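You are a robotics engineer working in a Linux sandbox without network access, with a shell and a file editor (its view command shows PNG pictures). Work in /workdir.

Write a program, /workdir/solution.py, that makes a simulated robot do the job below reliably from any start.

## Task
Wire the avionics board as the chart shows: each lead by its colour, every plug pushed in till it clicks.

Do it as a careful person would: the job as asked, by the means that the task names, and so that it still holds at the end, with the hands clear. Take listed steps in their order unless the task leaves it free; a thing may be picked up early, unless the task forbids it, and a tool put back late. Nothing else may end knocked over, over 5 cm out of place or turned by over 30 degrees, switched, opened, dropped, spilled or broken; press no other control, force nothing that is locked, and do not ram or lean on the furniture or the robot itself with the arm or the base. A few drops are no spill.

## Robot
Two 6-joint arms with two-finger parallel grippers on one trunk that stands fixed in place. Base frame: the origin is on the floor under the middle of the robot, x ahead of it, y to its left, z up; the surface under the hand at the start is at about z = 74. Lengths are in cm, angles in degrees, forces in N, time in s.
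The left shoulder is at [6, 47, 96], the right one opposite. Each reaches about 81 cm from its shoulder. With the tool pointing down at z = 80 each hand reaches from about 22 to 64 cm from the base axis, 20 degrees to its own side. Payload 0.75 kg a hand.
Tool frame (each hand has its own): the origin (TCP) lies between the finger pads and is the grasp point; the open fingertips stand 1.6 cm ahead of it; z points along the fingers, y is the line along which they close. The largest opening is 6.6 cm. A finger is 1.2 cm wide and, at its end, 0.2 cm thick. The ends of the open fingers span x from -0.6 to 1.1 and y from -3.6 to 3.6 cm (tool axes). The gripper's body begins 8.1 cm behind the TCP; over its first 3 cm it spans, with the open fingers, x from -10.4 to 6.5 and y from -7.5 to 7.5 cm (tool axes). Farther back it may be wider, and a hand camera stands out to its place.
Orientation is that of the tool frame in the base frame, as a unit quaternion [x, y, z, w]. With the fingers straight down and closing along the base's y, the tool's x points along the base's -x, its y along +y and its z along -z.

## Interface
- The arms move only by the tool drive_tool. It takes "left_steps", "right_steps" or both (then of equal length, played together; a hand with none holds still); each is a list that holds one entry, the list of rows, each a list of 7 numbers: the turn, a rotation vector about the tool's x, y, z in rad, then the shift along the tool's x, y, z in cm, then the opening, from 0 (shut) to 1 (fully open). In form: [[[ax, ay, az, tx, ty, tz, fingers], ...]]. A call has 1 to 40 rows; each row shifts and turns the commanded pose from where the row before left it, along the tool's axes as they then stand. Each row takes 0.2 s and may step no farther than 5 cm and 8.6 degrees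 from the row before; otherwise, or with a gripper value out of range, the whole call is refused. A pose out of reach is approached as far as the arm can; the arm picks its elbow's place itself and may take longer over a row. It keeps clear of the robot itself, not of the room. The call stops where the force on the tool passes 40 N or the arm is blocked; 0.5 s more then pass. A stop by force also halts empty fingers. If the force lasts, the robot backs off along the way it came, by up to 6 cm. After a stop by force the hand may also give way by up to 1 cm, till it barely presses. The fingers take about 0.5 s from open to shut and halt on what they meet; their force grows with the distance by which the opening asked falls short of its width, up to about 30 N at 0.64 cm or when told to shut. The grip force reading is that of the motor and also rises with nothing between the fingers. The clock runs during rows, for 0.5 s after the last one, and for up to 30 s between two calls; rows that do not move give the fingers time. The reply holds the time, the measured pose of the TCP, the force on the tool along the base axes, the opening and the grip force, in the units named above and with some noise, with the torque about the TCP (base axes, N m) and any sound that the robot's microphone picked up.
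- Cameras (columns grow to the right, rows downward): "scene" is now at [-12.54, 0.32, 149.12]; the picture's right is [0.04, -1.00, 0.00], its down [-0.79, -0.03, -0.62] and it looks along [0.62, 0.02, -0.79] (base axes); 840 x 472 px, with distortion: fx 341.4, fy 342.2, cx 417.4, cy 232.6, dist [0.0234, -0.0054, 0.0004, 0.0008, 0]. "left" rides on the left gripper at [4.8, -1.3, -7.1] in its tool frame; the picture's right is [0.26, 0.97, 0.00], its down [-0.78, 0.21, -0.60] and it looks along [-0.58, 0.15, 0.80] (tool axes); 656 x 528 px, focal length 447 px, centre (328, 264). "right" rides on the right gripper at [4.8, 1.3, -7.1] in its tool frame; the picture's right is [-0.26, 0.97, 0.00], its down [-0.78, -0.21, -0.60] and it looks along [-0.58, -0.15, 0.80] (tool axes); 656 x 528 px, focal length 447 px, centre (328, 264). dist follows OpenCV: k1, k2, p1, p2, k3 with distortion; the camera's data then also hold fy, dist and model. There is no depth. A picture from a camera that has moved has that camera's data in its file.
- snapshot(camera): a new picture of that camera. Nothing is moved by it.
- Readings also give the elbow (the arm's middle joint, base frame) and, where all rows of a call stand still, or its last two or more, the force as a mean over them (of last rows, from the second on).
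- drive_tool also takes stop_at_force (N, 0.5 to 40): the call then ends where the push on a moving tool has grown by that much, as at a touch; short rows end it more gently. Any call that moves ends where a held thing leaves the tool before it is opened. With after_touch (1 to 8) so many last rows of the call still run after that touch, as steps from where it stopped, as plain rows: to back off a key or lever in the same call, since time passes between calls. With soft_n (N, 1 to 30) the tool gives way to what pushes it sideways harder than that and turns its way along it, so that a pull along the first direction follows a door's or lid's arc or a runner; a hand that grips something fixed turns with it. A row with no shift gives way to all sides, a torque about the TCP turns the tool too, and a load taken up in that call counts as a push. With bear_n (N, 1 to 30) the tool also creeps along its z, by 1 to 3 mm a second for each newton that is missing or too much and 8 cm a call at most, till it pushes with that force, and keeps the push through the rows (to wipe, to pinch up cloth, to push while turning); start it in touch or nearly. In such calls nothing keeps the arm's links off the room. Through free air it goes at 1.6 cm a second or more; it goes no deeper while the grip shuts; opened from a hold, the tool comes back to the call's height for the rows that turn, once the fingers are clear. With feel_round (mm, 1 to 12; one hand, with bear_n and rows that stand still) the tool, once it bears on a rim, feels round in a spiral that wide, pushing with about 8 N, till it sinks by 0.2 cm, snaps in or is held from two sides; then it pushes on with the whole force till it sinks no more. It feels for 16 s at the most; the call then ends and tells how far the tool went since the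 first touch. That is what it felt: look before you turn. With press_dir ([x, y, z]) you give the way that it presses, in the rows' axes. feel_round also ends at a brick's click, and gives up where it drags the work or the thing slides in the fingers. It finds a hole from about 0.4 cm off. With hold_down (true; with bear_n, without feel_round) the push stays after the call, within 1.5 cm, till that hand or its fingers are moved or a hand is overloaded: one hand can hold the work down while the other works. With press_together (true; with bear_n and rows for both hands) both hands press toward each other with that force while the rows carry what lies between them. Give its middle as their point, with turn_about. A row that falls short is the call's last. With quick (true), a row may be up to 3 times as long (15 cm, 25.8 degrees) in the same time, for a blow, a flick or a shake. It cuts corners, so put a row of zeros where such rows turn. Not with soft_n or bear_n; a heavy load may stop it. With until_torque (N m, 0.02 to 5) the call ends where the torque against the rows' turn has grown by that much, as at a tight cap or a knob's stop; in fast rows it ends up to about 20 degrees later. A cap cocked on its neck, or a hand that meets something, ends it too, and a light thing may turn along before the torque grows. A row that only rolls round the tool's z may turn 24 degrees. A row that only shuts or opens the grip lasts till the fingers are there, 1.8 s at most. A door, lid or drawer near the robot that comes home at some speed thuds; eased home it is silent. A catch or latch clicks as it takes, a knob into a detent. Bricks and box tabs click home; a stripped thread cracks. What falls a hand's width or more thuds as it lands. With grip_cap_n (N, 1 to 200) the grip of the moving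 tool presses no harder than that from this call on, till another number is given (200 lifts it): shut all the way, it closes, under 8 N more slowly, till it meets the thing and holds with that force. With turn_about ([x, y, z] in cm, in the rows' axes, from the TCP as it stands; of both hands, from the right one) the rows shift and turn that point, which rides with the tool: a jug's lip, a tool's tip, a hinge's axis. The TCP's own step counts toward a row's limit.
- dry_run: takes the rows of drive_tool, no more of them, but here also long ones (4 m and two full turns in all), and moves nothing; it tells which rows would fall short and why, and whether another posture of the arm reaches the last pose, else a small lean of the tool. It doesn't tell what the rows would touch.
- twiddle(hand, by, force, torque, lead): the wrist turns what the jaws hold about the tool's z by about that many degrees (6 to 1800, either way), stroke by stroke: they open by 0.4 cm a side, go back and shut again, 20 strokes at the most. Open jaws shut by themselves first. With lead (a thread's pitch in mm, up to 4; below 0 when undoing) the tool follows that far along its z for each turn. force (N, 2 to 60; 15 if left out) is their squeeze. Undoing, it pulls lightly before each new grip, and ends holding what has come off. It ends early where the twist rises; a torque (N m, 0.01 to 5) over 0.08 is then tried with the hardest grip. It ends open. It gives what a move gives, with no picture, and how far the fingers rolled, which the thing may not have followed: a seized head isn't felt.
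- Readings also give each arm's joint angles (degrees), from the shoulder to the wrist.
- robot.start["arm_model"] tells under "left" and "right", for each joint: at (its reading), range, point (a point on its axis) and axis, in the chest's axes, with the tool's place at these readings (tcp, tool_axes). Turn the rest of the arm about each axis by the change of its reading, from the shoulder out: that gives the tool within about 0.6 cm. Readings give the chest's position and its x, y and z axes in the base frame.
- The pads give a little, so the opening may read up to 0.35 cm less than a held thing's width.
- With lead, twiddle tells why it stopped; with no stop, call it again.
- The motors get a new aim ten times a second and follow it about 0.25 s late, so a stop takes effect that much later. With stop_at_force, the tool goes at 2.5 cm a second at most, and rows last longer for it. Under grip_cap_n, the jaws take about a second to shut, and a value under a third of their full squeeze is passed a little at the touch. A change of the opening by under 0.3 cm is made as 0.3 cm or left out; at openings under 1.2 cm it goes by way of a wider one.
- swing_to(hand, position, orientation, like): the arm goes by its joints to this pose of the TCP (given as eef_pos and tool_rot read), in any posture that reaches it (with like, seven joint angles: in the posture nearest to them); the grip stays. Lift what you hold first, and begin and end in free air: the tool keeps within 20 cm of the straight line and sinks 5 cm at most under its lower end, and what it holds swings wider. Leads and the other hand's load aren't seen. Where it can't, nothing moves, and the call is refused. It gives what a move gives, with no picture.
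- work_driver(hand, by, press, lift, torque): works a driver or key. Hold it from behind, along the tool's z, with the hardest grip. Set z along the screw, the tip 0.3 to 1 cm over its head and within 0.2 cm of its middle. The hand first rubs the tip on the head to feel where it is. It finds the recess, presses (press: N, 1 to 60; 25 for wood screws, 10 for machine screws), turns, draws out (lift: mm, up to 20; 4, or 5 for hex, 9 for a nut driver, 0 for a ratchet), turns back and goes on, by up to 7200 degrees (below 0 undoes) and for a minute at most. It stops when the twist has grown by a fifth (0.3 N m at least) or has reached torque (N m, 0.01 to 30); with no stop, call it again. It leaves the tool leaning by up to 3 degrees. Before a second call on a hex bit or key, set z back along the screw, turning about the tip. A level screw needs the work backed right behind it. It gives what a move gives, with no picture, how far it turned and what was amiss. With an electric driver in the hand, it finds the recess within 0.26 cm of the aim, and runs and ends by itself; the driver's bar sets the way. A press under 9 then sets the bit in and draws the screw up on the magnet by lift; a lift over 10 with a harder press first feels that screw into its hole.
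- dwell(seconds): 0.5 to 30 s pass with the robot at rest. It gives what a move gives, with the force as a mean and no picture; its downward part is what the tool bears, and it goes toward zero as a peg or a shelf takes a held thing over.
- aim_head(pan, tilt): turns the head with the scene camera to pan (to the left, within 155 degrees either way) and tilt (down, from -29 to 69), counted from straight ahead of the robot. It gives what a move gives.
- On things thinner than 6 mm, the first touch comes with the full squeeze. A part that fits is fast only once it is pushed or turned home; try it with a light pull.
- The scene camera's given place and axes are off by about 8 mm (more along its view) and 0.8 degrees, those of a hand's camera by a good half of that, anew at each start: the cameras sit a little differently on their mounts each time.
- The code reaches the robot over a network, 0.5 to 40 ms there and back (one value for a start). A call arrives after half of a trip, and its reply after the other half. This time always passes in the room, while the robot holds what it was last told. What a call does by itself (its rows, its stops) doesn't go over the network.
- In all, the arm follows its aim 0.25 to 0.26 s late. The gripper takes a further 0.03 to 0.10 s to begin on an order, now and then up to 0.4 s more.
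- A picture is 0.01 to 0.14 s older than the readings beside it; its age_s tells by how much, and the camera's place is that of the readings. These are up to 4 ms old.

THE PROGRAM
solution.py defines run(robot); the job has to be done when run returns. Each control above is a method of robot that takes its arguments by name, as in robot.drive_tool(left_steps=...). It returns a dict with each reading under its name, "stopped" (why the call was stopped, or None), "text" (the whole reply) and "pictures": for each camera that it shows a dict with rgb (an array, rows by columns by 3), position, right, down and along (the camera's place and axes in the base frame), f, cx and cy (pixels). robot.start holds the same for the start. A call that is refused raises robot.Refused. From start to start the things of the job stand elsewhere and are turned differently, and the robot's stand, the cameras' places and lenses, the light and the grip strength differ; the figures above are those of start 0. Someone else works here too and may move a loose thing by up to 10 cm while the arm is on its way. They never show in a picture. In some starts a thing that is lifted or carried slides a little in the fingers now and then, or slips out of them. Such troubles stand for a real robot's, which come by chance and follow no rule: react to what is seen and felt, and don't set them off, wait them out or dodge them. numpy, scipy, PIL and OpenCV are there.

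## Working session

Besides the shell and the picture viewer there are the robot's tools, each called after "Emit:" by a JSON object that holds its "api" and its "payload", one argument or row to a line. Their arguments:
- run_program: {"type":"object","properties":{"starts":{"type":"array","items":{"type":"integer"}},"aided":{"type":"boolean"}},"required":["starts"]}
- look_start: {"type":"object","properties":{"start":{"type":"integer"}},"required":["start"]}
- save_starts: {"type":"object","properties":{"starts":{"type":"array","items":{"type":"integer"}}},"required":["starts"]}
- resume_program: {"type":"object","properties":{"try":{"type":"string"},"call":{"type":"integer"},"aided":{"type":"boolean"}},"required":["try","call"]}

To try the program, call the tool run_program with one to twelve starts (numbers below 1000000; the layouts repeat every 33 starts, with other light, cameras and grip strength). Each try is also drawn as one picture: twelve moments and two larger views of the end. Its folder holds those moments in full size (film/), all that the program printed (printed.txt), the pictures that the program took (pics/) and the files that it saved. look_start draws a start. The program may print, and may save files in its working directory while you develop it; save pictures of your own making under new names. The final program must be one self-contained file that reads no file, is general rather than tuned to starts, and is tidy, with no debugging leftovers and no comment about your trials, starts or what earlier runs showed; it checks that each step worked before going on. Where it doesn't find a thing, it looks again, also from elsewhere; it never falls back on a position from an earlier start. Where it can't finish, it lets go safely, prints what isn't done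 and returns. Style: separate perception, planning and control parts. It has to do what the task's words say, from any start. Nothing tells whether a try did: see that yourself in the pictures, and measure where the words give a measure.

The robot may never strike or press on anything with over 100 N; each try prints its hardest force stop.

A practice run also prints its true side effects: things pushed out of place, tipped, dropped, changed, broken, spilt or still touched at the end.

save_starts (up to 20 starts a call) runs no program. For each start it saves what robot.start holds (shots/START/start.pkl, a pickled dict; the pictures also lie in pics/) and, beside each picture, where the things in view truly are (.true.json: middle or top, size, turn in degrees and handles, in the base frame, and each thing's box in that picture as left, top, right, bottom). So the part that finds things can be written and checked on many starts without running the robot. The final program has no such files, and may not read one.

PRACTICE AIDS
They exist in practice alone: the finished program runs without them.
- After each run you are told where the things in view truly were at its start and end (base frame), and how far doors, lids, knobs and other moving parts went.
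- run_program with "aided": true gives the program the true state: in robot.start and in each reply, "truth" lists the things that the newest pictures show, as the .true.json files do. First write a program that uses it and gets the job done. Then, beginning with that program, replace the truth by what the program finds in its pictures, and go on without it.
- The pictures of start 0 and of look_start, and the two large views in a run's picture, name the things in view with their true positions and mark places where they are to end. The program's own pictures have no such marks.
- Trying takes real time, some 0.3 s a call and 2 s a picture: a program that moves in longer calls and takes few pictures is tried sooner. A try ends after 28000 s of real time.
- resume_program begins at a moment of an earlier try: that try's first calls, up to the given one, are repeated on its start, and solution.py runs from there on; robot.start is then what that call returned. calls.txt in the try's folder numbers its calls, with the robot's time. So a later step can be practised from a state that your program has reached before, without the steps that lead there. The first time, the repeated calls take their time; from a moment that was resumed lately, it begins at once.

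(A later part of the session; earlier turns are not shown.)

```bash
cd /workdir && cat src/d_plugs.py src/b_models.py
```

```text
# =============================================================================
# Perception: plugs
# =============================================================================

def likeness(rgb, colour):
    """How like a lead's colour each pixel is, 0 to 1."""
    red, green, blue = rgb[..., 0], rgb[..., 1], rgb[..., 2]
    value = np.maximum(np.maximum(red, green), blue)
    chroma = value - np.minimum(np.minimum(red, green), blue)
    saturation = chroma / (value + 6)
    if colour == "white":
        return ramp(saturation, 0.26, 0.16) * np.interp(value, (38, 62, 130), (0, 0.65, 1))
    if colour == "black":
        return ramp(value, 85, 55) * ramp(chroma, 20, 11)
    hue, tolerance, least = HUES[colour]
    turn = np.degrees(np.arctan2((green - blue) * 0.866, red - (green + blue) / 2)) - hue
    return ramp(np.abs((turn + 180) % 360 - 180), 1.4 * tolerance, 0.7 * tolerance) * ramp(saturation, least - 0.08, least + 0.04)


def is_mat(rgb):
    return (rgb[..., 1] > 1.18 * rgb[..., 0]) & (rgb[..., 1] > rgb[..., 2])


@dataclass
class Sighting:
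    """A plug's pose, with the covariance of a twist of it and a mark from 0 to 1 for how well it was seen."""
    pose: np.ndarray
    covariance: np.ndarray
    mark: float = 0.0

    @property
    def middle(self):
        return carry(self.pose, MIDDLE)


class EdgeMaps:
    """For each of 16 directions, where a shrunk picture has the edge of something in a lead's colour."""
    PAD = 64

    def __init__(self, picture, colour, scale):
        self.scale = scale
        rgb = cv2.resize(picture.rgb, None, fx=scale, fy=scale, interpolation=cv2.INTER_AREA)
        hidden = cv2.resize(picture.hidden, rgb.shape[1::-1], interpolation=cv2.INTER_NEAREST) > 0
        like = likeness(rgb, colour).astype(np.float32)
        self.size = np.array(like.shape[::-1])
        smooth = ramp(cv2.morphologyEx(rgb, cv2.MORPH_GRADIENT, None).max(2), 50, 20)
        self.inside = self.padded(like * (smooth if colour == "white" else 1), hidden, 0.6)
        steps = [np.abs(self.behind(rgb, k) - self.behind(rgb, k + 8)).sum(2) for k in range(8)]
        edges = [self.behind(like, k) * ramp(steps[k % 8] - steps[(k + 4) % 8], 12, 45) for k in range(16)]
        self.edges = [self.padded(cv2.dilate(edge, None), hidden, 0.35) for edge in edges]

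    @staticmethod
    def behind(image, direction):
        """What lies just behind each pixel, going in one of the directions."""
        move = np.c_[np.eye(2), 1.5 * heading(22.5 * direction)[:2]]
        return cv2.warpAffine(image, move, image.shape[1::-1], borderMode=cv2.BORDER_REPLICATE)

    def padded(self, image, hidden, neutral):
        return np.pad(np.where(hidden, neutral, image).astype(np.float32), self.PAD, constant_values=neutral)

    def scores(self, picture, plug, T, low, high):
        """How well a plug that looks as at T fits with its middle at each pixel from low to high, 0 to 255."""
        middle = picture.pixels(carry(T, MIDDLE))
        points, normals, part = outline(picture, plug.parts, T, 60)
        points, normals = points[part < 2], normals[part < 2]
        directions = np.rint(np.arctan2(normals[:, 1], normals[:, 0]) * 8 / np.pi).astype(int) % 16
        core = [MIDDLE + 0.6 * (point - MIDDLE) for point in points[::3]]

        def mean(images, places):
            total = np.zeros((high - low)[::-1], np.float32)
            for image, pixel in zip(images, picture.pixels(carry(T, places))):
                x, y = low + self.PAD + np.clip(np.rint((pixel - middle) * self.scale).astype(int), -self.PAD, self.PAD)
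                total += image[y:y + total.shape[0], x:x + total.shape[1]]
            return total / len(places)

        return np.uint8(255 * mean([self.edges[k] for k in directions], points) * mean([self.inside] * len(core), core))


def search_plug(picture, lead, guesses, radius, count=3):
    """Rough poses (camera frame) where the picture shows a plug like one of the guesses, within radius of the first.

    For each of the best places it gives the few most likely turns.
    """
    middle = carry(guesses[0], MIDDLE)
    if middle[2] < 4:
        return []
    density = picture.focal / middle[2]
    maps = EdgeMaps(picture, lead.colour, min(1.0, 13 / density))
    centre, reach = picture.pixels(middle) * maps.scale, radius * density * maps.scale
    low, high = (np.clip(centre + d, 0, maps.size).astype(int) for d in (-reach, reach + 1))
    if (high <= low).any():
        return []
    scores = np.array([maps.scores(picture, lead.plug, T, low, high) for T in guesses])
    turns, span, found = np.array([T[:3, :3].ravel() for T in guesses]), int(0.7 * density * maps.scale), []
    best = scores.max(0)
    for _ in range(count):
        if best.max() < 50:
            break
        place = np.array(np.unravel_index(best.argmax(), best.shape))
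        (top, left), (bottom, right) = np.maximum(place - span, 0), place + span + 1
        near, least = scores[:, top:bottom, left:right].copy(), 0.7 * best.max()
        for _ in range(3):
            if near.max() < least:
                break
            k, y, x = np.unravel_index(near.argmax(), near.shape)
            was, pixel = carry(guesses[k], MIDDLE), (low + [left + x, top + y] + 0.5) / maps.scale - 0.5
            found.append(shifted(guesses[k], np.r_[(pixel - picture.centre) / picture.focal, 1] * was[2] - was))
            near[turns @ turns[k] > 1 + 2 * np.cos(0.4)] = 0
        cv2.circle(best, (int(place[1]), int(place[0])), 2 * span, 0, -1)
    return found


def cord_evidence(picture, lead, T):
    """How clearly a cord of the lead's colour leaves a plug at T in the camera's frame, 0 to 1."""
    end, middle = carry(T, [CORD_END, MIDDLE])
    density, origin = picture.focal / end[2], picture.pixels(end) @ [1, 1j]
    ways = np.exp(1j * (np.angle(origin - picture.pixels(middle) @ [1, 1j]) + np.radians(np.arange(-60, 61, 6))))
    spots = [origin + density * ways[:, None] * (np.linspace(0.3, 1.8, 8) + 1j * aside) for aside in (0, 0.42, -0.42)]
    grids = [np.stack([spot.real, spot.imag], -1) for spot in spots]
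    cord, *sides = (sample(picture.rgb, grid) for grid in grids)
    contrast = np.min([np.linalg.norm(cord - side, axis=2) for side in sides], 0)
    evidence = np.sqrt(likeness(cord, lead.colour)) * ramp(contrast, 6, 20)
    return np.where(picture.shows(grids[0]), evidence, 0.5).mean(1).max()


def fit_plug(picture, lead, prior, covariance, start):
    """Sighting in the camera's frame that comes of fitting the plug's outline from a rough pose."""
    def belongs(inner, outer, part):
        metal = 0.5 * ramp(np.ptp(inner, axis=-1) / (inner.max(-1) + 6), 0.4, 0.25)
        like_in, like_out = likeness(inner, lead.colour), likeness(outer, lead.colour)
        return np.where(part == 2, metal, np.maximum(ramp(like_in - like_out, 0.1, 0.6), 0.55 * like_in))

    density = picture.focal / carry(start, MIDDLE)[2]
    reaches = [max(3, round(density * size)) for size in (0.25, 0.15, 0.08)]
    T, covariance, support = fit_outline(picture, lead.plug.parts, prior, covariance, belongs, reaches, start,
                                         depth=int(np.clip(0.15 * density, 2, 7)))
    core = picture.pixels(carry(T, MIDDLE + 0.6 * (lead.plug.parts[0] - MIDDLE)))
    core = core[picture.shows(core)]
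    filled = likeness(lookup(picture.rgb, core), lead.colour).mean() if len(core) > 3 else 0.0
    mark = np.r_[support, cord_evidence(picture, lead, T)] @ [0.5, 0.22, 0.08, 0.2] * ramp(filled, 0.2, 0.7)
    return Sighting(T, covariance, float(mark))


def turned_about_middle(T, rotvec):
    return T @ pose(None, MIDDLE) @ pose(rotation(rotvec)) @ pose(None, -MIDDLE)


def likely_poses(T, covariance):
    """Poses in the camera's frame that cover the looks which a plug may have, T first."""
    def steps(variance, step, most):
        count = min(most, int(2.2 * np.sqrt(variance) / step + 0.5))
        return step * np.array(sorted(range(-count, count + 1), key=abs))

    middle = carry(T, MIDDLE)
    sight = T[:3, :3].T @ unit(middle)
    level, crosswise, turning = unit(sight * [1, 1, 0]), unit(np.cross(sight, UP)), covariance[3:, 3:]
    return [shifted(nudged(turned_about_middle(T, level * turn + crosswise * lean), np.r_[0, 0, 0, UP * roll]), middle * np.expm1(far))
            for far in steps(sight @ covariance[:3, :3] @ sight / (middle @ middle), 0.12, 1)
            for turn in steps(level @ turning @ level, 0.17, 8)
            for lean in steps(crosswise @ turning @ crosswise, 0.45, 3)
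            for roll in steps(turning[2, 2], 0.5, 3)]


def find_plug(picture, lead, expected, widenings=(), least=0.45):
    """The best sighting of a plug near where it is expected, or None. The search is widened till the plug shows clearly."""
    prior, best = inverse(picture.pose) @ expected.pose, (least, None)
    for stage, widening in enumerate((0, *widenings)):
        covariance = expected.covariance + widening
        radius = 0.5 + 3 * np.sqrt(np.diag(covariance)[:3].max())
        free = np.r_[1, 1, 1, 1, 1, not lead.plug.round]
        starts = search_plug(picture, lead, likely_poses(prior, covariance * np.outer(free, free)), radius)
        for start in starts if stage else [*starts, prior]:
            seen = fit_plug(picture, lead, prior, covariance, start)
            miss = twist_between(prior, seen.pose)
            best = max(best, (seen.mark - 0.008 * miss @ np.linalg.solve(covariance, miss) - 0.05 * stage, seen), key=first)
        if best[0] > 0.82:
            break
    return best[1] and Sighting(picture.pose @ best[1].pose, best[1].covariance, best[1].mark)


def cord_under(picture, plug, T):
    """The azimuth from a held plug to a coloured cord that its shoulder could trap, or None."""
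    step, ahead = 0.025, unit((T[:3, 3] - picture.pose[:3, 3]) * [1, 1, 0])
    left, below = np.meshgrid(np.arange(-2.5, 2.5, step), np.arange(-1.0, 2.5, step))
    pixels = picture.project(T[:3, 3] + left[..., None] * np.cross(UP, ahead) - below[..., None] * UP)
    within = abs(left) < plug.width / 2 + 0.1
    rgb, free = sample(picture.rgb, pixels), picture.shows(pixels) & ~(within & (below < 0.28))

    def thicker(mask, width):
        return cv2.morphologyEx(mask, cv2.MORPH_OPEN, cv2.getStructuringElement(cv2.MORPH_ELLIPSE, (int(width / step) | 1,) * 2))

    for colour in HUES:
        mask = np.uint8((likeness(rgb, colour) > 0.5) & free)
        thin = thicker(mask - thicker(mask, 1.5 * CORD_WIDTH), 0.6 * CORD_WIDTH)
        _, labels, boxes, _ = cv2.connectedComponentsWithStats(thin)
        cord = (thin > 0) & (step * np.hypot(boxes[:, 2], boxes[:, 3]) > 1.7)[labels]
        near = cord & within & (0 < below) & (below < plug.pin_length + 0.2)
        if near.sum() * step ** 2 > 0.06:
            depth = -1 if (near & (abs(left) < 0.08)).sum() * step ** 2 > 0.025 else 1
            crossing = all((mask * (below > -0.3))[abs(left - sign * 0.9) < 0.1].any() for sign in (1, -1))
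            return azimuth_of(ahead * depth + np.cross(UP, ahead) * np.sign(left[near].mean()) * (not crossing))
    return None


def seated_rise(picture, lead, home):
    """How far a plug in a socket stands over its home pose; 0 if the picture doesn't show it clearly."""
    seen = find_plug(picture, lead, Sighting(home, spread((0.06, 0.06, 0.2), 1.5)), (), 0.5)
    return (seen.middle - carry(home, MIDDLE))[2] if seen else 0.0


def lying_pose(middle, direction, on_edge):
    """Pose of a plug that lies level, flat or on its narrow side."""
    direction = unit(direction * [1, 1, 0])
    return pose(frame_along(direction, UP if on_edge else np.cross(direction, UP)), middle) @ pose(None, -MIDDLE)


def lies_on_edge(plug, T):
    return not plug.round and abs(T[2, 1]) > 0.7


def resting_place(picture, pixel, height, board):
    """Where a point is that shows at a pixel and lies at a height over a module, the plate or the table."""
    for depth in (0, PLATE_DEPTH, SOCKET_HEIGHT):
        place = picture.on_level(pixel, board[2, 3] - depth + height)
        if floor_depth(board, place) <= depth:
            return place


def on_mat_or_board(picture, place, board):
    around = place + ring(3, -0.5)
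    pixels = picture.project(around)
    fitting = is_mat(lookup(picture.rgb, pixels)) | [floor_depth(board, point) < SOCKET_HEIGHT for point in around]
    return 2 * np.sum(fitting & picture.shows(pixels)) > picture.shows(pixels).sum()


def lying_plugs(picture, lead, board):
    """All sightings of a lead's plugs that lie about, best first."""
    plug, to_camera = lead.plug, inverse(picture.pose)
    centre = picture.on_level(picture.centre, board[2, 3] - PLATE_DEPTH)
    guesses = [to_camera @ lying_pose(centre, heading(a), on_edge) for on_edge in {False, not plug.round} for a in range(0, 360, 10)]
    fits, found = [], []
    for T in search_plug(picture, lead, guesses, 60, 8):
        rough = picture.pose @ T
        on_edge = lies_on_edge(plug, rough)
        middle = resting_place(picture, picture.pixels(carry(T, MIDDLE)), (plug.width if on_edge else plug.thickness) / 2, board)
        T = to_camera @ lying_pose(middle, rough[:3, 2], on_edge)
        seen = fit_plug(picture, lead, T, lying_doubt(on_edge, 0.4, 1, 10, 4), T)
        fits.append(Sighting(picture.pose @ seen.pose, seen.covariance, seen.mark - 0.04 * on_edge))
    for seen in sorted(fits, key=lambda sighting: -sighting.mark):
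        if seen.mark > 0.68 and all(np.linalg.norm(seen.middle - other.middle) > 3 for other in found):
            found.append(seen)
    return [seen for seen in found if on_mat_or_board(picture, seen.middle, board)]


def lying_doubt(on_edge, height, place, turn_deg, lean_deg):
    if on_edge:
        return spread((place, height, place), (lean_deg, turn_deg, lean_deg))
    return spread((height, place, place), (turn_deg, lean_deg, lean_deg))


def clutter(picture, lead, sighting, shift=0.0, margin=FINGER_MARGIN):
    """The area that another lead covers where fingers come down a margin off a lying plug's sides, shift nearer its pin."""
    along = unit(sighting.pose[:3, 2] * [1, 1, 0])
    offsets = np.arange(0.35, margin + 0.46, 0.1) + lead.plug.width / 2
    points = [sighting.middle - 0.4 * UP + a * along + b * np.cross(along, UP)
              for a in shift + np.arange(-0.6, 0.61, 0.1) for b in np.r_[offsets, -offsets]]
    pixels = picture.project(points)
    colours, shown = lookup(picture.rgb, pixels), picture.shows(pixels)
    return max(0.01 * np.sum((likeness(colours, other.colour) > 0.5) & shown) for other in CHART if other is not lead)


def clear_grip(picture, lead, sighting):
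    """The shift, the margin and the rise that keep the fingers off other leads: one whose cord is spun rolls away."""
    if clutter(picture, lead, sighting) < 0.1:
        return 0.0, FINGER_MARGIN, 0.0
    options = product((0.0, 0.35, -0.6), (FINGER_MARGIN, 0.35), (0.25,))
    return min(options, key=lambda option: clutter(picture, lead, sighting, *option[:2]))


def follow_cord(picture, lead, sighting):
    """How far a lying lead shows unbroken from this plug on, and the lead that lies over it there, if any."""
    own = ((likeness(picture.rgb, lead.colour) > 0.3) & (picture.hidden == 0)).astype(np.uint8)
    middle = picture.project(sighting.middle)
    cv2.line(own, *(tuple(map(int, pixel)) for pixel in (middle, picture.project(carry(sighting.pose, CORD_END)))), 1, 3)
    labels = cv2.connectedComponents(own)[1]
    pixels = np.argwhere(labels == lookup(labels, middle))[:, ::-1]
    distances = np.linalg.norm(picture.on_level(pixels, sighting.middle[2]) - sighting.middle, axis=1)
    around = pixels[distances.argmax()] + np.array(list(product(range(-5, 6), repeat=2)))
    if distances.max() > CORD_LENGTH + 2 or not picture.shows(around).all():
        return CORD_LENGTH, None
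    shares = [(np.mean(likeness(lookup(picture.rgb, around), other.colour) > 0.4), other) for other in CHART if other is not lead]
    return distances.max(), max([(0.12, None)] + shares, key=first)[1]

# =============================================================================
# What the things of the job and the gripper are like
# =============================================================================

SIDES = ("left", "right")
OTHER = {"left": "right", "right": "left"}
OUTWARD = {"left": 1, "right": -1}

# The board's frame lies in the plane of the sockets, amid the flight controller's; x points away from the robot.
SOCKETS = {
    "CH1": (2, 4.8), "CH2": (2, 1.6), "CH3": (2, -1.6), "CH4": (2, -4.8),
    "RADIO": (-2, 4.8), "SERVO V": (-2, 1.6), "LOGIC V": (-2, -1.6), "SENSOR": (-2, -4.8),
    "AILERON": (7, 15), "ELEVATOR": (7, 5), "RUDDER": (7, -5), "FLAP": (7, -15),
    "5 V": (-8.4, 2.6), "6 V": (-8.4, -2.6), "RECEIVER": (-7.6, 15), "TILT SENSOR": (-7.6, -15),
}
SOCKET_HEIGHT, PLATE_DEPTH, PLATE_HALF = 3.2, 2.1, (11.6, 20.4)
# Each module's top: middle, half size and colour.
MODULES = [
    ((-0.3, 0), (4.1, 7.2), (150, 186, 157)), ((-8.4, 0), (2.2, 5), (197, 191, 170)),
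    ((-7.65, 15), (2.25, 3), (175, 164, 194)), ((-7.65, -15), (2.25, 3), (167, 190, 211)),
    *(((6.7, y), (1.8, 2.4), (197, 198, 195)) for y in (15, 5, -5, -15)),
]
USUAL_TABLE_Z = 74.0
CORD_LENGTH, CORD_WIDTH, BODY_LENGTH, RELIEF_LENGTH, PLAY = 23.0, 0.35, 2.6, 0.9, 0.075


def floor_depth(board, place):
    """How far under the sockets' plane a thing comes to lie at a place."""
    at = carry(inverse(board), place)[:2]
    if any((abs(at - middle) < size).all() for middle, size, _ in MODULES):
        return 0
    return PLATE_DEPTH if (abs(at) < PLATE_HALF).all() else SOCKET_HEIGHT


def ring(radius, z):
    turn = np.linspace(0, 2 * np.pi, 20, endpoint=False)
    return np.column_stack([radius * np.cos(turn), radius * np.sin(turn), np.full(20, z)])


def slab(half_x, half_y, z):
    return np.array([(x, y, z) for x in (-half_x, half_x) for y in (-half_y, half_y)], float)


class Plug:
    """A kind of plug. Its frame is on the shoulder that meets the socket; z runs to the tip, y along its width."""

    def __init__(self, thickness, width, pin_thickness, pin_width, pin_length):
        self.thickness, self.width, self.pin_length = thickness, width, pin_length
        self.round = thickness == width
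        r, back = width / 2, -BODY_LENGTH
        if self.round:
            body = [ring(r - 0.04, 0), ring(r, -0.05), ring(r, back + 0.25), ring(r - 0.1, back)]
            pin = [ring(pin_width / 2, 0), ring(pin_width / 2, pin_length - 0.35), ring(pin_width / 4, pin_length)]
            self.mouth = ring(pin_width / 2 + PLAY, 0)
        else:
            body = [slab(thickness / 2 - x, r - y, z) for inset, x, y in ((0, .1, .1), (.1, 0, .1), (.1, .1, 0))
                    for z in (-inset, back + inset)]
            pin = [slab(pin_thickness / 2, pin_width / 2, z) for z in (0, pin_length - 0.3)]
            pin.append(slab(pin_thickness / 4, pin_width / 2, pin_length))
            self.mouth = slab(pin_thickness / 2 + PLAY, pin_width / 2 + PLAY, 0)
        relief = [ring(0.35, back), ring(0.25, back - RELIEF_LENGTH)]
        self.parts = [np.vstack(part) for part in (body, relief, pin)]
        self.tip = np.array([0, 0, pin_length])


JACK, BARREL, USB = Plug(1.2, 1.2, 0.35, 0.35, 1.4), Plug(1.2, 1.2, 0.55, 0.55, 1.0), Plug(1.0, 1.7, 0.45, 1.22, 0.9)
MIDDLE = np.array([0, 0, -BODY_LENGTH / 2])
CORD_END = np.array([0, 0, -BODY_LENGTH - RELIEF_LENGTH])


@dataclass(frozen=True)
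class Lead:
    colour: str
    plug: Plug
    sockets: tuple


# The chart, in an order that leaves the way to each socket free: the far row first.
CHART = (
    Lead("orange", JACK, ("CH3", "ELEVATOR")), Lead("green", JACK, ("CH2", "RUDDER")),
    Lead("yellow", JACK, ("CH1", "AILERON")), Lead("blue", JACK, ("CH4", "FLAP")),
    Lead("white", USB, ("RADIO", "RECEIVER")), Lead("purple", USB, ("SENSOR", "TILT SENSOR")),
    Lead("red", BARREL, ("SERVO V", "6 V")), Lead("black", BARREL, ("LOGIC V", "5 V")),
)
# Hue and its tolerance in degrees, and the least saturation.
HUES = {"red": (1, 11, 0.42), "orange": (24, 9, 0.55), "yellow": (50, 11, 0.5), "green": (140, 20, 0.47),
        "blue": (219, 18, 0.45), "purple": (270, 20, 0.36)}

MOST_RISE = 0.13

FULL_GAP, FINGER_MARGIN = 6.6, 0.65
# Sections of a finger along the tool's z: its span in x, and in y from the gripping plane outward.
FINGER = ((1.71, (-0.23, 0.78), (0.01, 0.2)), (-2.0, (-1.56, 1.48), (0.38, 1.96)), (-5.2, (-3.0, 2.6), (0.7, 3.3)))


def finger_parts(gap, first=0):
    """The two fingers between a section and the next, as convex parts in the tool's frame."""
    return [np.array([(x, sign * (gap / 2 + y), z) for z, xs, ys in FINGER[first:first + 2] for x in xs for y in ys])
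            for sign in (1, -1)]


def gripper_balls(side, gap):
    """The gripper as rows of centre (tool frame) and radius."""
    edges = ((1.55, -0.1, 0.63, 0.1, 0.17), (0.9, -0.25, 0.65, 0.3, 0.3), (0.1, -0.4, 0.65, 0.55, 0.45),
             (-0.9, -0.55, 0.65, 0.85, 0.65), (-2.1, -0.8, 0.7, 1.15, 0.85), (-3.6, -1.4, 1.3, 1.1, 1.0),
             (-5.2, -2.0, 2.0, 1.1, 1.1), (-6.7, -1.8, 1.4, 1.1, 1.1))
    fingers = [(x, sign * (gap / 2 + y), z, r) for z, *xs, y, r in edges for x in xs for sign in (1, -1)]
    rail = [(x, y, -8.6, 1.6) for x in (-1.5, 0.3) for y in np.linspace(-6.1, 6.1, 7)]
    camera = [(5.4, -1.3 * OUTWARD[side], -8.0, 1.4), (3.2, -1.3 * OUTWARD[side], -8.8, 1.0)]
    housing = [(x, y, z, 1.7) for x, z in ((-10.1, -11.7), (-7.7, -12.6)) for y in (-0.9, 0.9)]
    wrist = [(-4.8, 0, -12.5, 2.0), (0, 0, -12, 3.2), (0, 0, -15.5, 3.2), (0, 0, -19.5, 3.4)]
    return np.array(fingers + rail + camera + housing + wrist)
```

```bash
cd /workdir && cat src/i_job.py src/g_control.py
```

```text
# =============================================================================
# The job
# =============================================================================

@dataclass
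class Plan:
    """Which hand plugs into which socket first, and how each hand has to hold the lead for that."""
    cost: float
    side: str
    socket: str
    holds: dict


@dataclass
class Pick:
    """A hand that can take a lying plug, and the lead that lies across its cord, if any."""
    cost: float
    side: str
    sighting: Sighting
    cover: Lead


class Job(Skills):
    """Decides each next step from what is in the hands and in the sockets.

    Where one hand has to do both ends, the other keeps the second by its cord for that hand to take over.
    That is a gamble if the plug must then hang one particular way round.
    """
    NEW_GRIP_COST, TAKE_OVER_COST, GAMBLE_COST, SWAP_COST, FAIR_GRASP_COST = 25, 12, 8, 2, 30
    MOST_STEPS, MOST_SETBACKS = 40, 10
    # Places to look for a lead, nearest first: x, and the distance aside from the board's middle.
    LOOKOUTS = (((39, 27), (39, 40)), ((27, 22), (27, 42), (54, 27), (54, 44)), ((28, 6), (42, 8), (40, 54)))

    def __init__(self, robot):
        super().__init__(robot)
        self.surveys, self.failed_grasps = {}, []
        self.stalls = self.restarts = 0
        self.failures = dict.fromkeys(CHART, 0)

    def open_sockets(self):
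        return [name for name in self.lead.sockets if name not in self.planner.seated]

    # ---- choosing

    def possible_holds(self, side, new):
        """Costed holds: the new ones that the hand could take, and the one of their kind that it has."""
        present = self.holds.get(side)
        kept = [(0, present)] if present and present.by_cord == new[0].by_cord and not present.spoilt else []
        return kept + [(self.NEW_GRIP_COST * bool(present), hold) for hold in new]

    def fitting_holds(self, side, socket, seated):
        """The new holds with which a hand can get at a socket, each with its cost."""
        options = [self.easiest_seating(side, socket, [(0, new)], seated)[:2] for new in self.new_holds()]
        return [option for option in options if option[0] < np.inf]

    def easiest_seating(self, side, socket, holds, seated):
        """The cheapest of the costed holds for a socket: cost, hold and stance."""
        options = ((cost + stance.cost, hold, stance) for cost, hold in holds for stance in self.seatings(side, socket, hold.grip, seated))
        return cheapest(options) or (np.inf, None, None)

    def plan(self):
        options = []
        lower = min(SIDES, key=lambda side: self.hands.tool(side)[2, 3] if side in self.holds else 0)
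        for (socket, second), side in product(permutations(self.lead.sockets), SIDES):
            other, then = OTHER[side], {**self.planner.seated, socket: self.lead.plug}
            cost, hold, stance = self.easiest_seating(side, socket, self.possible_holds(side, self.new_holds()), self.planner.seated)
            if stance is None:
                continue
            cost += self.SWAP_COST * (side != lower)
            shared = self.easiest_seating(other, second, self.possible_holds(other, self.new_holds()), then)[:2]
            again = self.fitting_holds(side, second, then) if shared[0] > self.TAKE_OVER_COST else []
            gamble = self.GAMBLE_COST * (1 + 4 * self.restarts) * (len(again) < len(self.new_holds()))
            alone = [(self.TAKE_OVER_COST + gamble + more + extra, cord)
                     for more, _ in again for extra, cord in self.possible_holds(other, self.new_holds(by_cord=True))]
            options += [(cost + more, stance, socket, {side: hold, other: helping}) for more, helping in (shared, *alone)]
        best = Plan(np.inf, None, None, None)
        for cost, stance, socket, holds in sorted(options, key=first):
            if cost < best.cost:
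                cost += min(waiting for waiting, _ in self.waiting_places(OTHER[stance.side], holds, stance))
                if cost < best.cost:
                    best = Plan(cost, stance.side, socket, holds)
        if best.cost == np.inf:
            raise Setback("the hands can't get at the sockets")
        return best

    def lying_options(self, picture):
        for sighting in lying_plugs(picture, self.lead, self.calibration.board()):
            run, cover = follow_cord(picture, self.lead, sighting)
            failures = sum(np.linalg.norm(place - sighting.middle) < 2 for place in self.failed_grasps)
            doubt = 40 * ramp(sighting.mark, 0.9, 0.6) + 12 * ramp(clutter(picture, self.lead, sighting), 0.15, 0.3) + 12 * failures
            doubt += 6 * ramp(run, 20, 5) if cover else 25 * ramp(run, 6, 3)
            for side in SIDES:
                cost = doubt + min(grasp[0] for grasp in self.table_grasps(side, sighting))
                yield Pick(cost, side, sighting, cover if sighting.mark > 0.85 else None)

    def search(self):
        """The ways to pick the lead up, cheapest first. It looks farther afield only while none is fair."""
        picks = []
        for places in self.LOOKOUTS:
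            for lookout in product(SIDES, places):
                if lookout not in self.surveys:
                    self.surveys[lookout] = self.survey(lookout[0], *lookout[1])
                if self.surveys[lookout] is not None:
                    picks += self.lying_options(self.surveys[lookout])
            picks.sort(key=lambda pick: pick.cost)
            if picks and picks[0].cost < self.FAIR_GRASP_COST:
                break
        return picks

    def goes_first(self, cover):
        """A lead with round plugs rolls far when one is drawn from under it, so it is taken before that one."""
        return cover.plug.round and not self.failures[cover] and not any(name in self.planner.seated for name in cover.sockets)

    def fetch(self, passed=()):
        """Finds the lead, or turns to one that lies across it, and takes the plug that is easiest to get at."""
        picks = self.search()
        for pick in picks:
            if pick.cover and pick.cover not in passed and self.goes_first(pick.cover):
                passed, self.lead = (*passed, self.lead), pick.cover
                return self.fetch(passed)
        if not picks or picks[0].cost == np.inf:
            raise Setback("the lead lies out of reach" if picks else "the lead is not to be seen")
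        self.surveys = {lookout: picture for lookout, picture in self.surveys.items() if lookout[0] != picks[0].side}
        self.failed_grasps.append(picks[0].sighting.middle)
        self.take_from_table(picks[0].side, picks[0].sighting)

    # ---- doing

    def start_afresh(self):
        """Pulls out the end that is seated, to have the whole lead in hand again."""
        socket = next(name for name in self.lead.sockets if name in self.planner.seated)
        others = {name: plug for name, plug in self.planner.seated.items() if name != socket}
        best = cheapest(self.easiest_seating(side, socket, [(0, new) for new in self.new_holds()], others)
                        for side in SIDES if side not in self.holds)
        if best is None:
            return self.lay_down() if self.holds else self.give_up()
        self.restarts += 1
        self.unplug(socket, *best[1:])

    @staticmethod
    def give_up():
        raise Setback("the hands can't get at the sockets")

    def finish_second_end(self, socket):
        """With one end seated. A hand that has only the cord passes the plug under its fingers to the other."""
        for side, hold in self.holds.items():
            if hold.by_cord and OTHER[side] in self.holds:
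                self.let_go(side)
                return self.rest(side)
        for side, hold in self.holds.items():
            if self.stalls < 3 and hold.by_cord:
                wanted = self.fitting_holds(OTHER[side], socket, self.planner.seated)
                if wanted:
                    return self.pass_loose_plug(side, wanted)
            elif self.stalls < 3 and not hold.spoilt and self.easiest_seating(side, socket, [(0, hold)], self.planner.seated)[1]:
                return self.plug_in(side, socket)
        self.start_afresh()

    def next_step(self):
        self.check_holds()
        sockets = self.open_sockets()
        if len(sockets) == 1:
            return self.finish_second_end(sockets[0])
        if not self.holds:
            return self.fetch()
        plan = self.plan()
        if len(self.holds) == 1:
            holder = next(iter(self.holds))
            return self.lay_down() if self.stalls > 3 else self.pass_loose_plug(holder, [(0, plan.holds[OTHER[holder]])])
        for side in reversed(list(self.holds)):
            if plan.holds[side] is not self.holds[side] or (self.stalls > 2 and side == plan.side):
                return self.release_end(side)
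        self.plug_in(plan.side, plan.socket)

    def recover(self):
        """Takes the push off, and gets the empty hands out of the way."""
        self.surveys.clear()
        for side in SIDES:
            self.hands.relax(side)
        self.forget_lost_holds()
        for side in SIDES:
            if side not in self.holds:
                self.hands.set_gap(side, max(self.arms[side].gap, 2))
                if self.hands.tool(side)[2, 3] < self.rest_pose(side)[2, 3] - 3:
                    self.back_off(side)
                self.rest(side)

    def wire(self, lead):
        """Plugs in both ends of a lead, or of one that has to go before it."""
        self.lead, self.failed_grasps = lead, []
        self.stalls, self.restarts, setbacks, shaken = 0, 0, 0, False
        for _ in range(self.MOST_STEPS):
            self.planner.whim = min(6, 2 * self.stalls)
            try:
                if shaken:
                    shaken = False
                    self.recover()
                if not self.open_sockets() or setbacks > self.MOST_SETBACKS or (self.stalls > 4 and not self.holds):
                    break
                self.next_step()
                self.stalls = 0
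            except Setback as setback:
                print(f"{self.lead.colour} lead: {setback}")
                self.stalls, setbacks, shaken = self.stalls + 1, setbacks + 1, True
        self.empty_hands()
        self.failures[self.lead] += bool(self.open_sockets())

    def empty_hands(self):
        self.planner.whim = 0
        try:
            self.lay_down()
        except Setback:
            for side in self.holds:
                self.hands.set_gap(side, 3)
            self.holds.clear()

    def unfinished(self):
        return [lead for lead in CHART if any(name not in self.planner.seated for name in lead.sockets)]

    def look_over(self):
        """Clears the hands away, and forgets the plugs that turn out to be no longer in their sockets."""
        try:
            self.recover()
            for side in SIDES:
                for name in self.open_holes(side):
                    del self.planner.seated[name]
        except Setback as setback:
            print(f"Looking the board over: {setback}")

    def wire_all(self):
        """Takes the leads in their order. One that is heard to come out is put right at once, one that fails at the end."""
        for _ in range(2 * len(CHART)):
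            leads, pops = [lead for lead in self.unfinished() if self.failures[lead] < 2], self.hands.pops
            if not leads:
                return
            self.wire(min(leads, key=self.failures.get))
            if self.hands.pops > pops or len(leads) == 1:
                self.look_over()


def run(robot):
    job = Job(robot)
    for _ in range(3):
        try:
            job.get_ready()
            break
        except Setback as setback:
            print(f"Getting ready: {setback}")
    else:
        print("Not done: no lead is plugged in.")
        return
    job.wire_all()
    for lead in job.unfinished():
        print(f"Not done: the {lead.colour} lead.")

# =============================================================================
# Control: the arms and the cameras
# =============================================================================

TOUCH, SNAG = 5.0, 13.0


class Setback(Exception):
    """A step didn't work out; the job takes stock and tries again."""


class Arm:
    """One arm's readings, and the lag by which friction and load keep each joint behind its command."""
    LAG_BACK = np.radians([-0.14, -1.1, -0.33, -0.25, -0.27, -0.13])
    LAG_FORTH = np.radians([0.21, 0.45, 0.33, 0.22, 0.26, 0.26])
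    GIVE = np.radians(1 / np.array([6.0, 4.6, 5.5, 1.25, 2.9, 0.25]))

    def __init__(self, side, start):
        self.side = side
        self.chain = Chain(start["arm_model"][side], pose(np.transpose(start["chest axes"]), start["chest position"]))
        self.q = self.commanded = None
        self.driven, self.pressing = np.zeros(6), False
        self.read(start)
        self.opening = 0.0 if self.gap < 2 else min(1.0, self.gap / FULL_GAP)

    def read(self, reply):
        """Takes new readings. In free air they also correct what is believed of the command, which isn't read."""
        self.reported = pose(Rotation.from_quat(reply[self.side + "_tool_rot"]).as_matrix(), reply[self.side + "_eef_pos"])
        before, self.q = self.q, self.chain.solve(self.reported, np.radians(reply[self.side + "_joint angles"])[self.chain.moving])
        self.gap = reply[self.side + "_finger_gap"]
        self.wrench = np.r_[reply[self.side + "_ft_force"], reply[self.side + "_ft_torque"]]
        if self.commanded is None:
            self.commanded, self.pressing = self.q, False
        elif not self.pressing:
            lag, moved = self.commanded - self.q, np.degrees(abs(self.q - before))
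            usual = np.where(self.driven > 0, self.LAG_FORTH, self.LAG_BACK)
            lag += abs(self.driven) * np.interp(moved, (1, 5), (0.6, 1)) * (usual - lag)
            self.commanded = self.q + np.clip(lag, self.LAG_BACK - np.radians(0.4), self.LAG_FORTH + np.radians(0.4))
        self.driven = np.zeros(6)

    def rows_through(self, commands):
        last, rows = self.chain.forward(self.commanded), []
        for command in commands:
            twist = twist_between(last, self.chain.forward(command))
            twist *= min(1.0, 4.9 / max(1e-6, np.linalg.norm(twist[:3])), 0.148 / max(1e-6, np.linalg.norm(twist[3:])))
            rows.append([*map(float, twist[3:]), *map(float, twist[:3]), self.opening])
            last = nudged(last, twist)
        self.commanded = self.chain.solve(last, commands[-1])
        return rows

    def free_rows(self, path):
        """Rows that take the joints through a path in free air, each joint led by its lag."""
        reached, lag, commands = self.q, self.commanded - self.q, []
        for q in path:
            moves = abs(q - reached) > np.radians(0.08)
            self.driven = np.where(moves, np.sign(q - reached), self.driven)
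            lag = np.where(moves, np.where(q > reached, self.LAG_FORTH, self.LAG_BACK), lag)
            reached = np.where(moves, q, reached)
            commands.append(reached + lag)
        return self.rows_through(commands)

    def pressing_rows(self, q, point, force, direction, count):
        """Rows that make a point of the tool press with a force, and with no other, as it moves on in a direction from q."""
        T, J = self.chain.jacobian(q)
        load = self.GIVE * (J.T @ np.r_[force, np.cross(T[:3, :3] @ point, force)]) / 100
        turns = np.linalg.solve(J, np.r_[unit(direction), 0, 0, 0])
        friction = np.interp(np.degrees(turns), (-0.2, 0.2), (0, 1))
        command = q + load + self.LAG_BACK + friction * (self.LAG_FORTH - self.LAG_BACK)
        self.pressing = True
        return self.rows_through(np.linspace(self.commanded, command, count + 1)[1:])

    def relaxing_rows(self, count):
        """Rows that take the push off where the tool now is."""
        return self.rows_through(np.linspace(self.commanded, self.q + (self.LAG_BACK + self.LAG_FORTH) / 2, count + 1)[1:])


class Hands:
    """Moves both hands in true coordinates and takes pictures."""

    def __init__(self, robot):
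        self.robot = robot
        self.arms = {side: Arm(side, robot.start) for side in SIDES}
        self.given_mounts = {side: inverse(arm.reported) @ Picture(robot.start["pictures"][side]).pose for side, arm in self.arms.items()}
        self.calibration = Calibration({side: arm.chain for side, arm in self.arms.items()}, self.given_mounts)
        self.gains = {side: np.ones(3) for side in SIDES}
        self.clicks = self.pops = 0

    def snapshot(self, camera):
        return self.robot.snapshot(camera=camera)["pictures"][camera]

    def look(self, side):
        """A hand camera's picture. Its given place also tells how far the arm has crept since the last readings."""
        picture, arm = Picture(self.snapshot(side), self.gains[side]), self.arms[side]
        arm.q = arm.chain.solve(picture.pose @ inverse(self.given_mounts[side]), arm.q)
        picture.pose = self.calibration.camera(side, arm.q)
        hide_fingers(picture, self.calibration.mount(side), arm.gap)
        return picture

    def tool(self, side):
        return self.calibration.tool(side, self.arms[side].q)

    def absorb(self, reply):
        for arm in self.arms.values():
            arm.read(reply)
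        self.clicks += "snap" in str(reply.get("heard"))
        self.pops += "pop" in str(reply.get("heard"))
        return reply

    def drive(self, rows):
        """Plays each hand's rows. A stop makes the measured pose the commanded one."""
        try:
            reply = self.robot.drive_tool(**{side + "_steps": [steps] for side, steps in rows.items()})
        except self.robot.Refused as refusal:
            for side in rows:
                self.arms[side].commanded = self.arms[side].q
            raise Setback(f"a move was refused: {refusal}")
        if reply["stopped"]:
            for side in rows:
                self.arms[side].commanded = None
        return self.absorb(reply)

    def wait(self, seconds):
        self.absorb(self.robot.dwell(seconds=seconds))

    def set_gap(self, side, gap):
        self.arms[side].opening = float(np.clip(gap / FULL_GAP, 0, 1))
        self.drive({side: [[0.0] * 6 + [self.arms[side].opening]]})

    def readings_for(self, side, tool):
        chain = self.arms[side].chain
        q = chain.posture(tool)
        return self.calibration.readings_for(side, tool, self.arms[side].q if q is None else q)

    def sweep(self, ends, lift=0.0, speed=20.0, smooth=False):
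        """Takes the hands to these readings in one go, at a speed in cm a second."""
        count = 1
        for side, end in ends.items():
            arm = self.arms[side]
            path = [arm.q] + arm.chain.between(arm.q, end, np.linspace(0, 1, 9)[1:], lift)
            tools = [arm.chain.forward(q) for q in path]
            twists = np.array([twist_between(a, b) for a, b in zip(tools, tools[1:])])
            pace = max(np.linalg.norm(twists[:, :3], axis=1).max() / (0.2 * speed),
                       np.degrees(np.linalg.norm(twists[:, 3:], axis=1).max()) / 7.5,
                       np.degrees(abs(np.diff(path, axis=0)).max()) / 12)
            count = max(count, int(np.ceil(8 * pace * (1.5 if smooth else 1))))
        shares = np.linspace(0, 1, count + 1)[1:]
        if smooth:
            shares = shares ** 2 * (3 - 2 * shares)
        paths = {side: self.arms[side].chain.between(self.arms[side].q, end, shares, lift) for side, end in ends.items()}
        for done in range(0, count, 40):
            reply = self.drive({side: self.arms[side].free_rows(path[done:done + 40]) for side, path in paths.items()})
            if reply["stopped"]:
                raise Setback("a move was stopped: " + reply["stopped"])

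    def move(self, side, tool, **options):
        self.sweep({side: self.readings_for(side, tool)}, **options)

    def settle(self, side, tool, point, tolerance=0.15, tries=4):
        """Corrects until a point that rides with the tool is where the pose puts it."""
        for _ in range(tries):
            if np.linalg.norm(carry(self.tool(side), point) - carry(tool, point)) < tolerance:
                break
            self.move(side, tool)

    def press(self, side, tool, point, force, slide=(0, 0, 0)):
        """Pushes down (or pulls up) at a point of the tool, with the tool at a true pose that it may have to slide to."""
        direction = 0.15 * np.sign(force[2]) * UP + slide
        reply = self.drive({side: self.arms[side].pressing_rows(self.readings_for(side, tool), point, force, direction, 3)})
        if reply["stopped"]:
            raise Setback("a push was stopped: " + reply["stopped"])

    def relax(self, side):
        arm = self.arms[side]
        if arm.pressing:
            self.drive({side: arm.relaxing_rows(3)})
            arm.pressing = False
```

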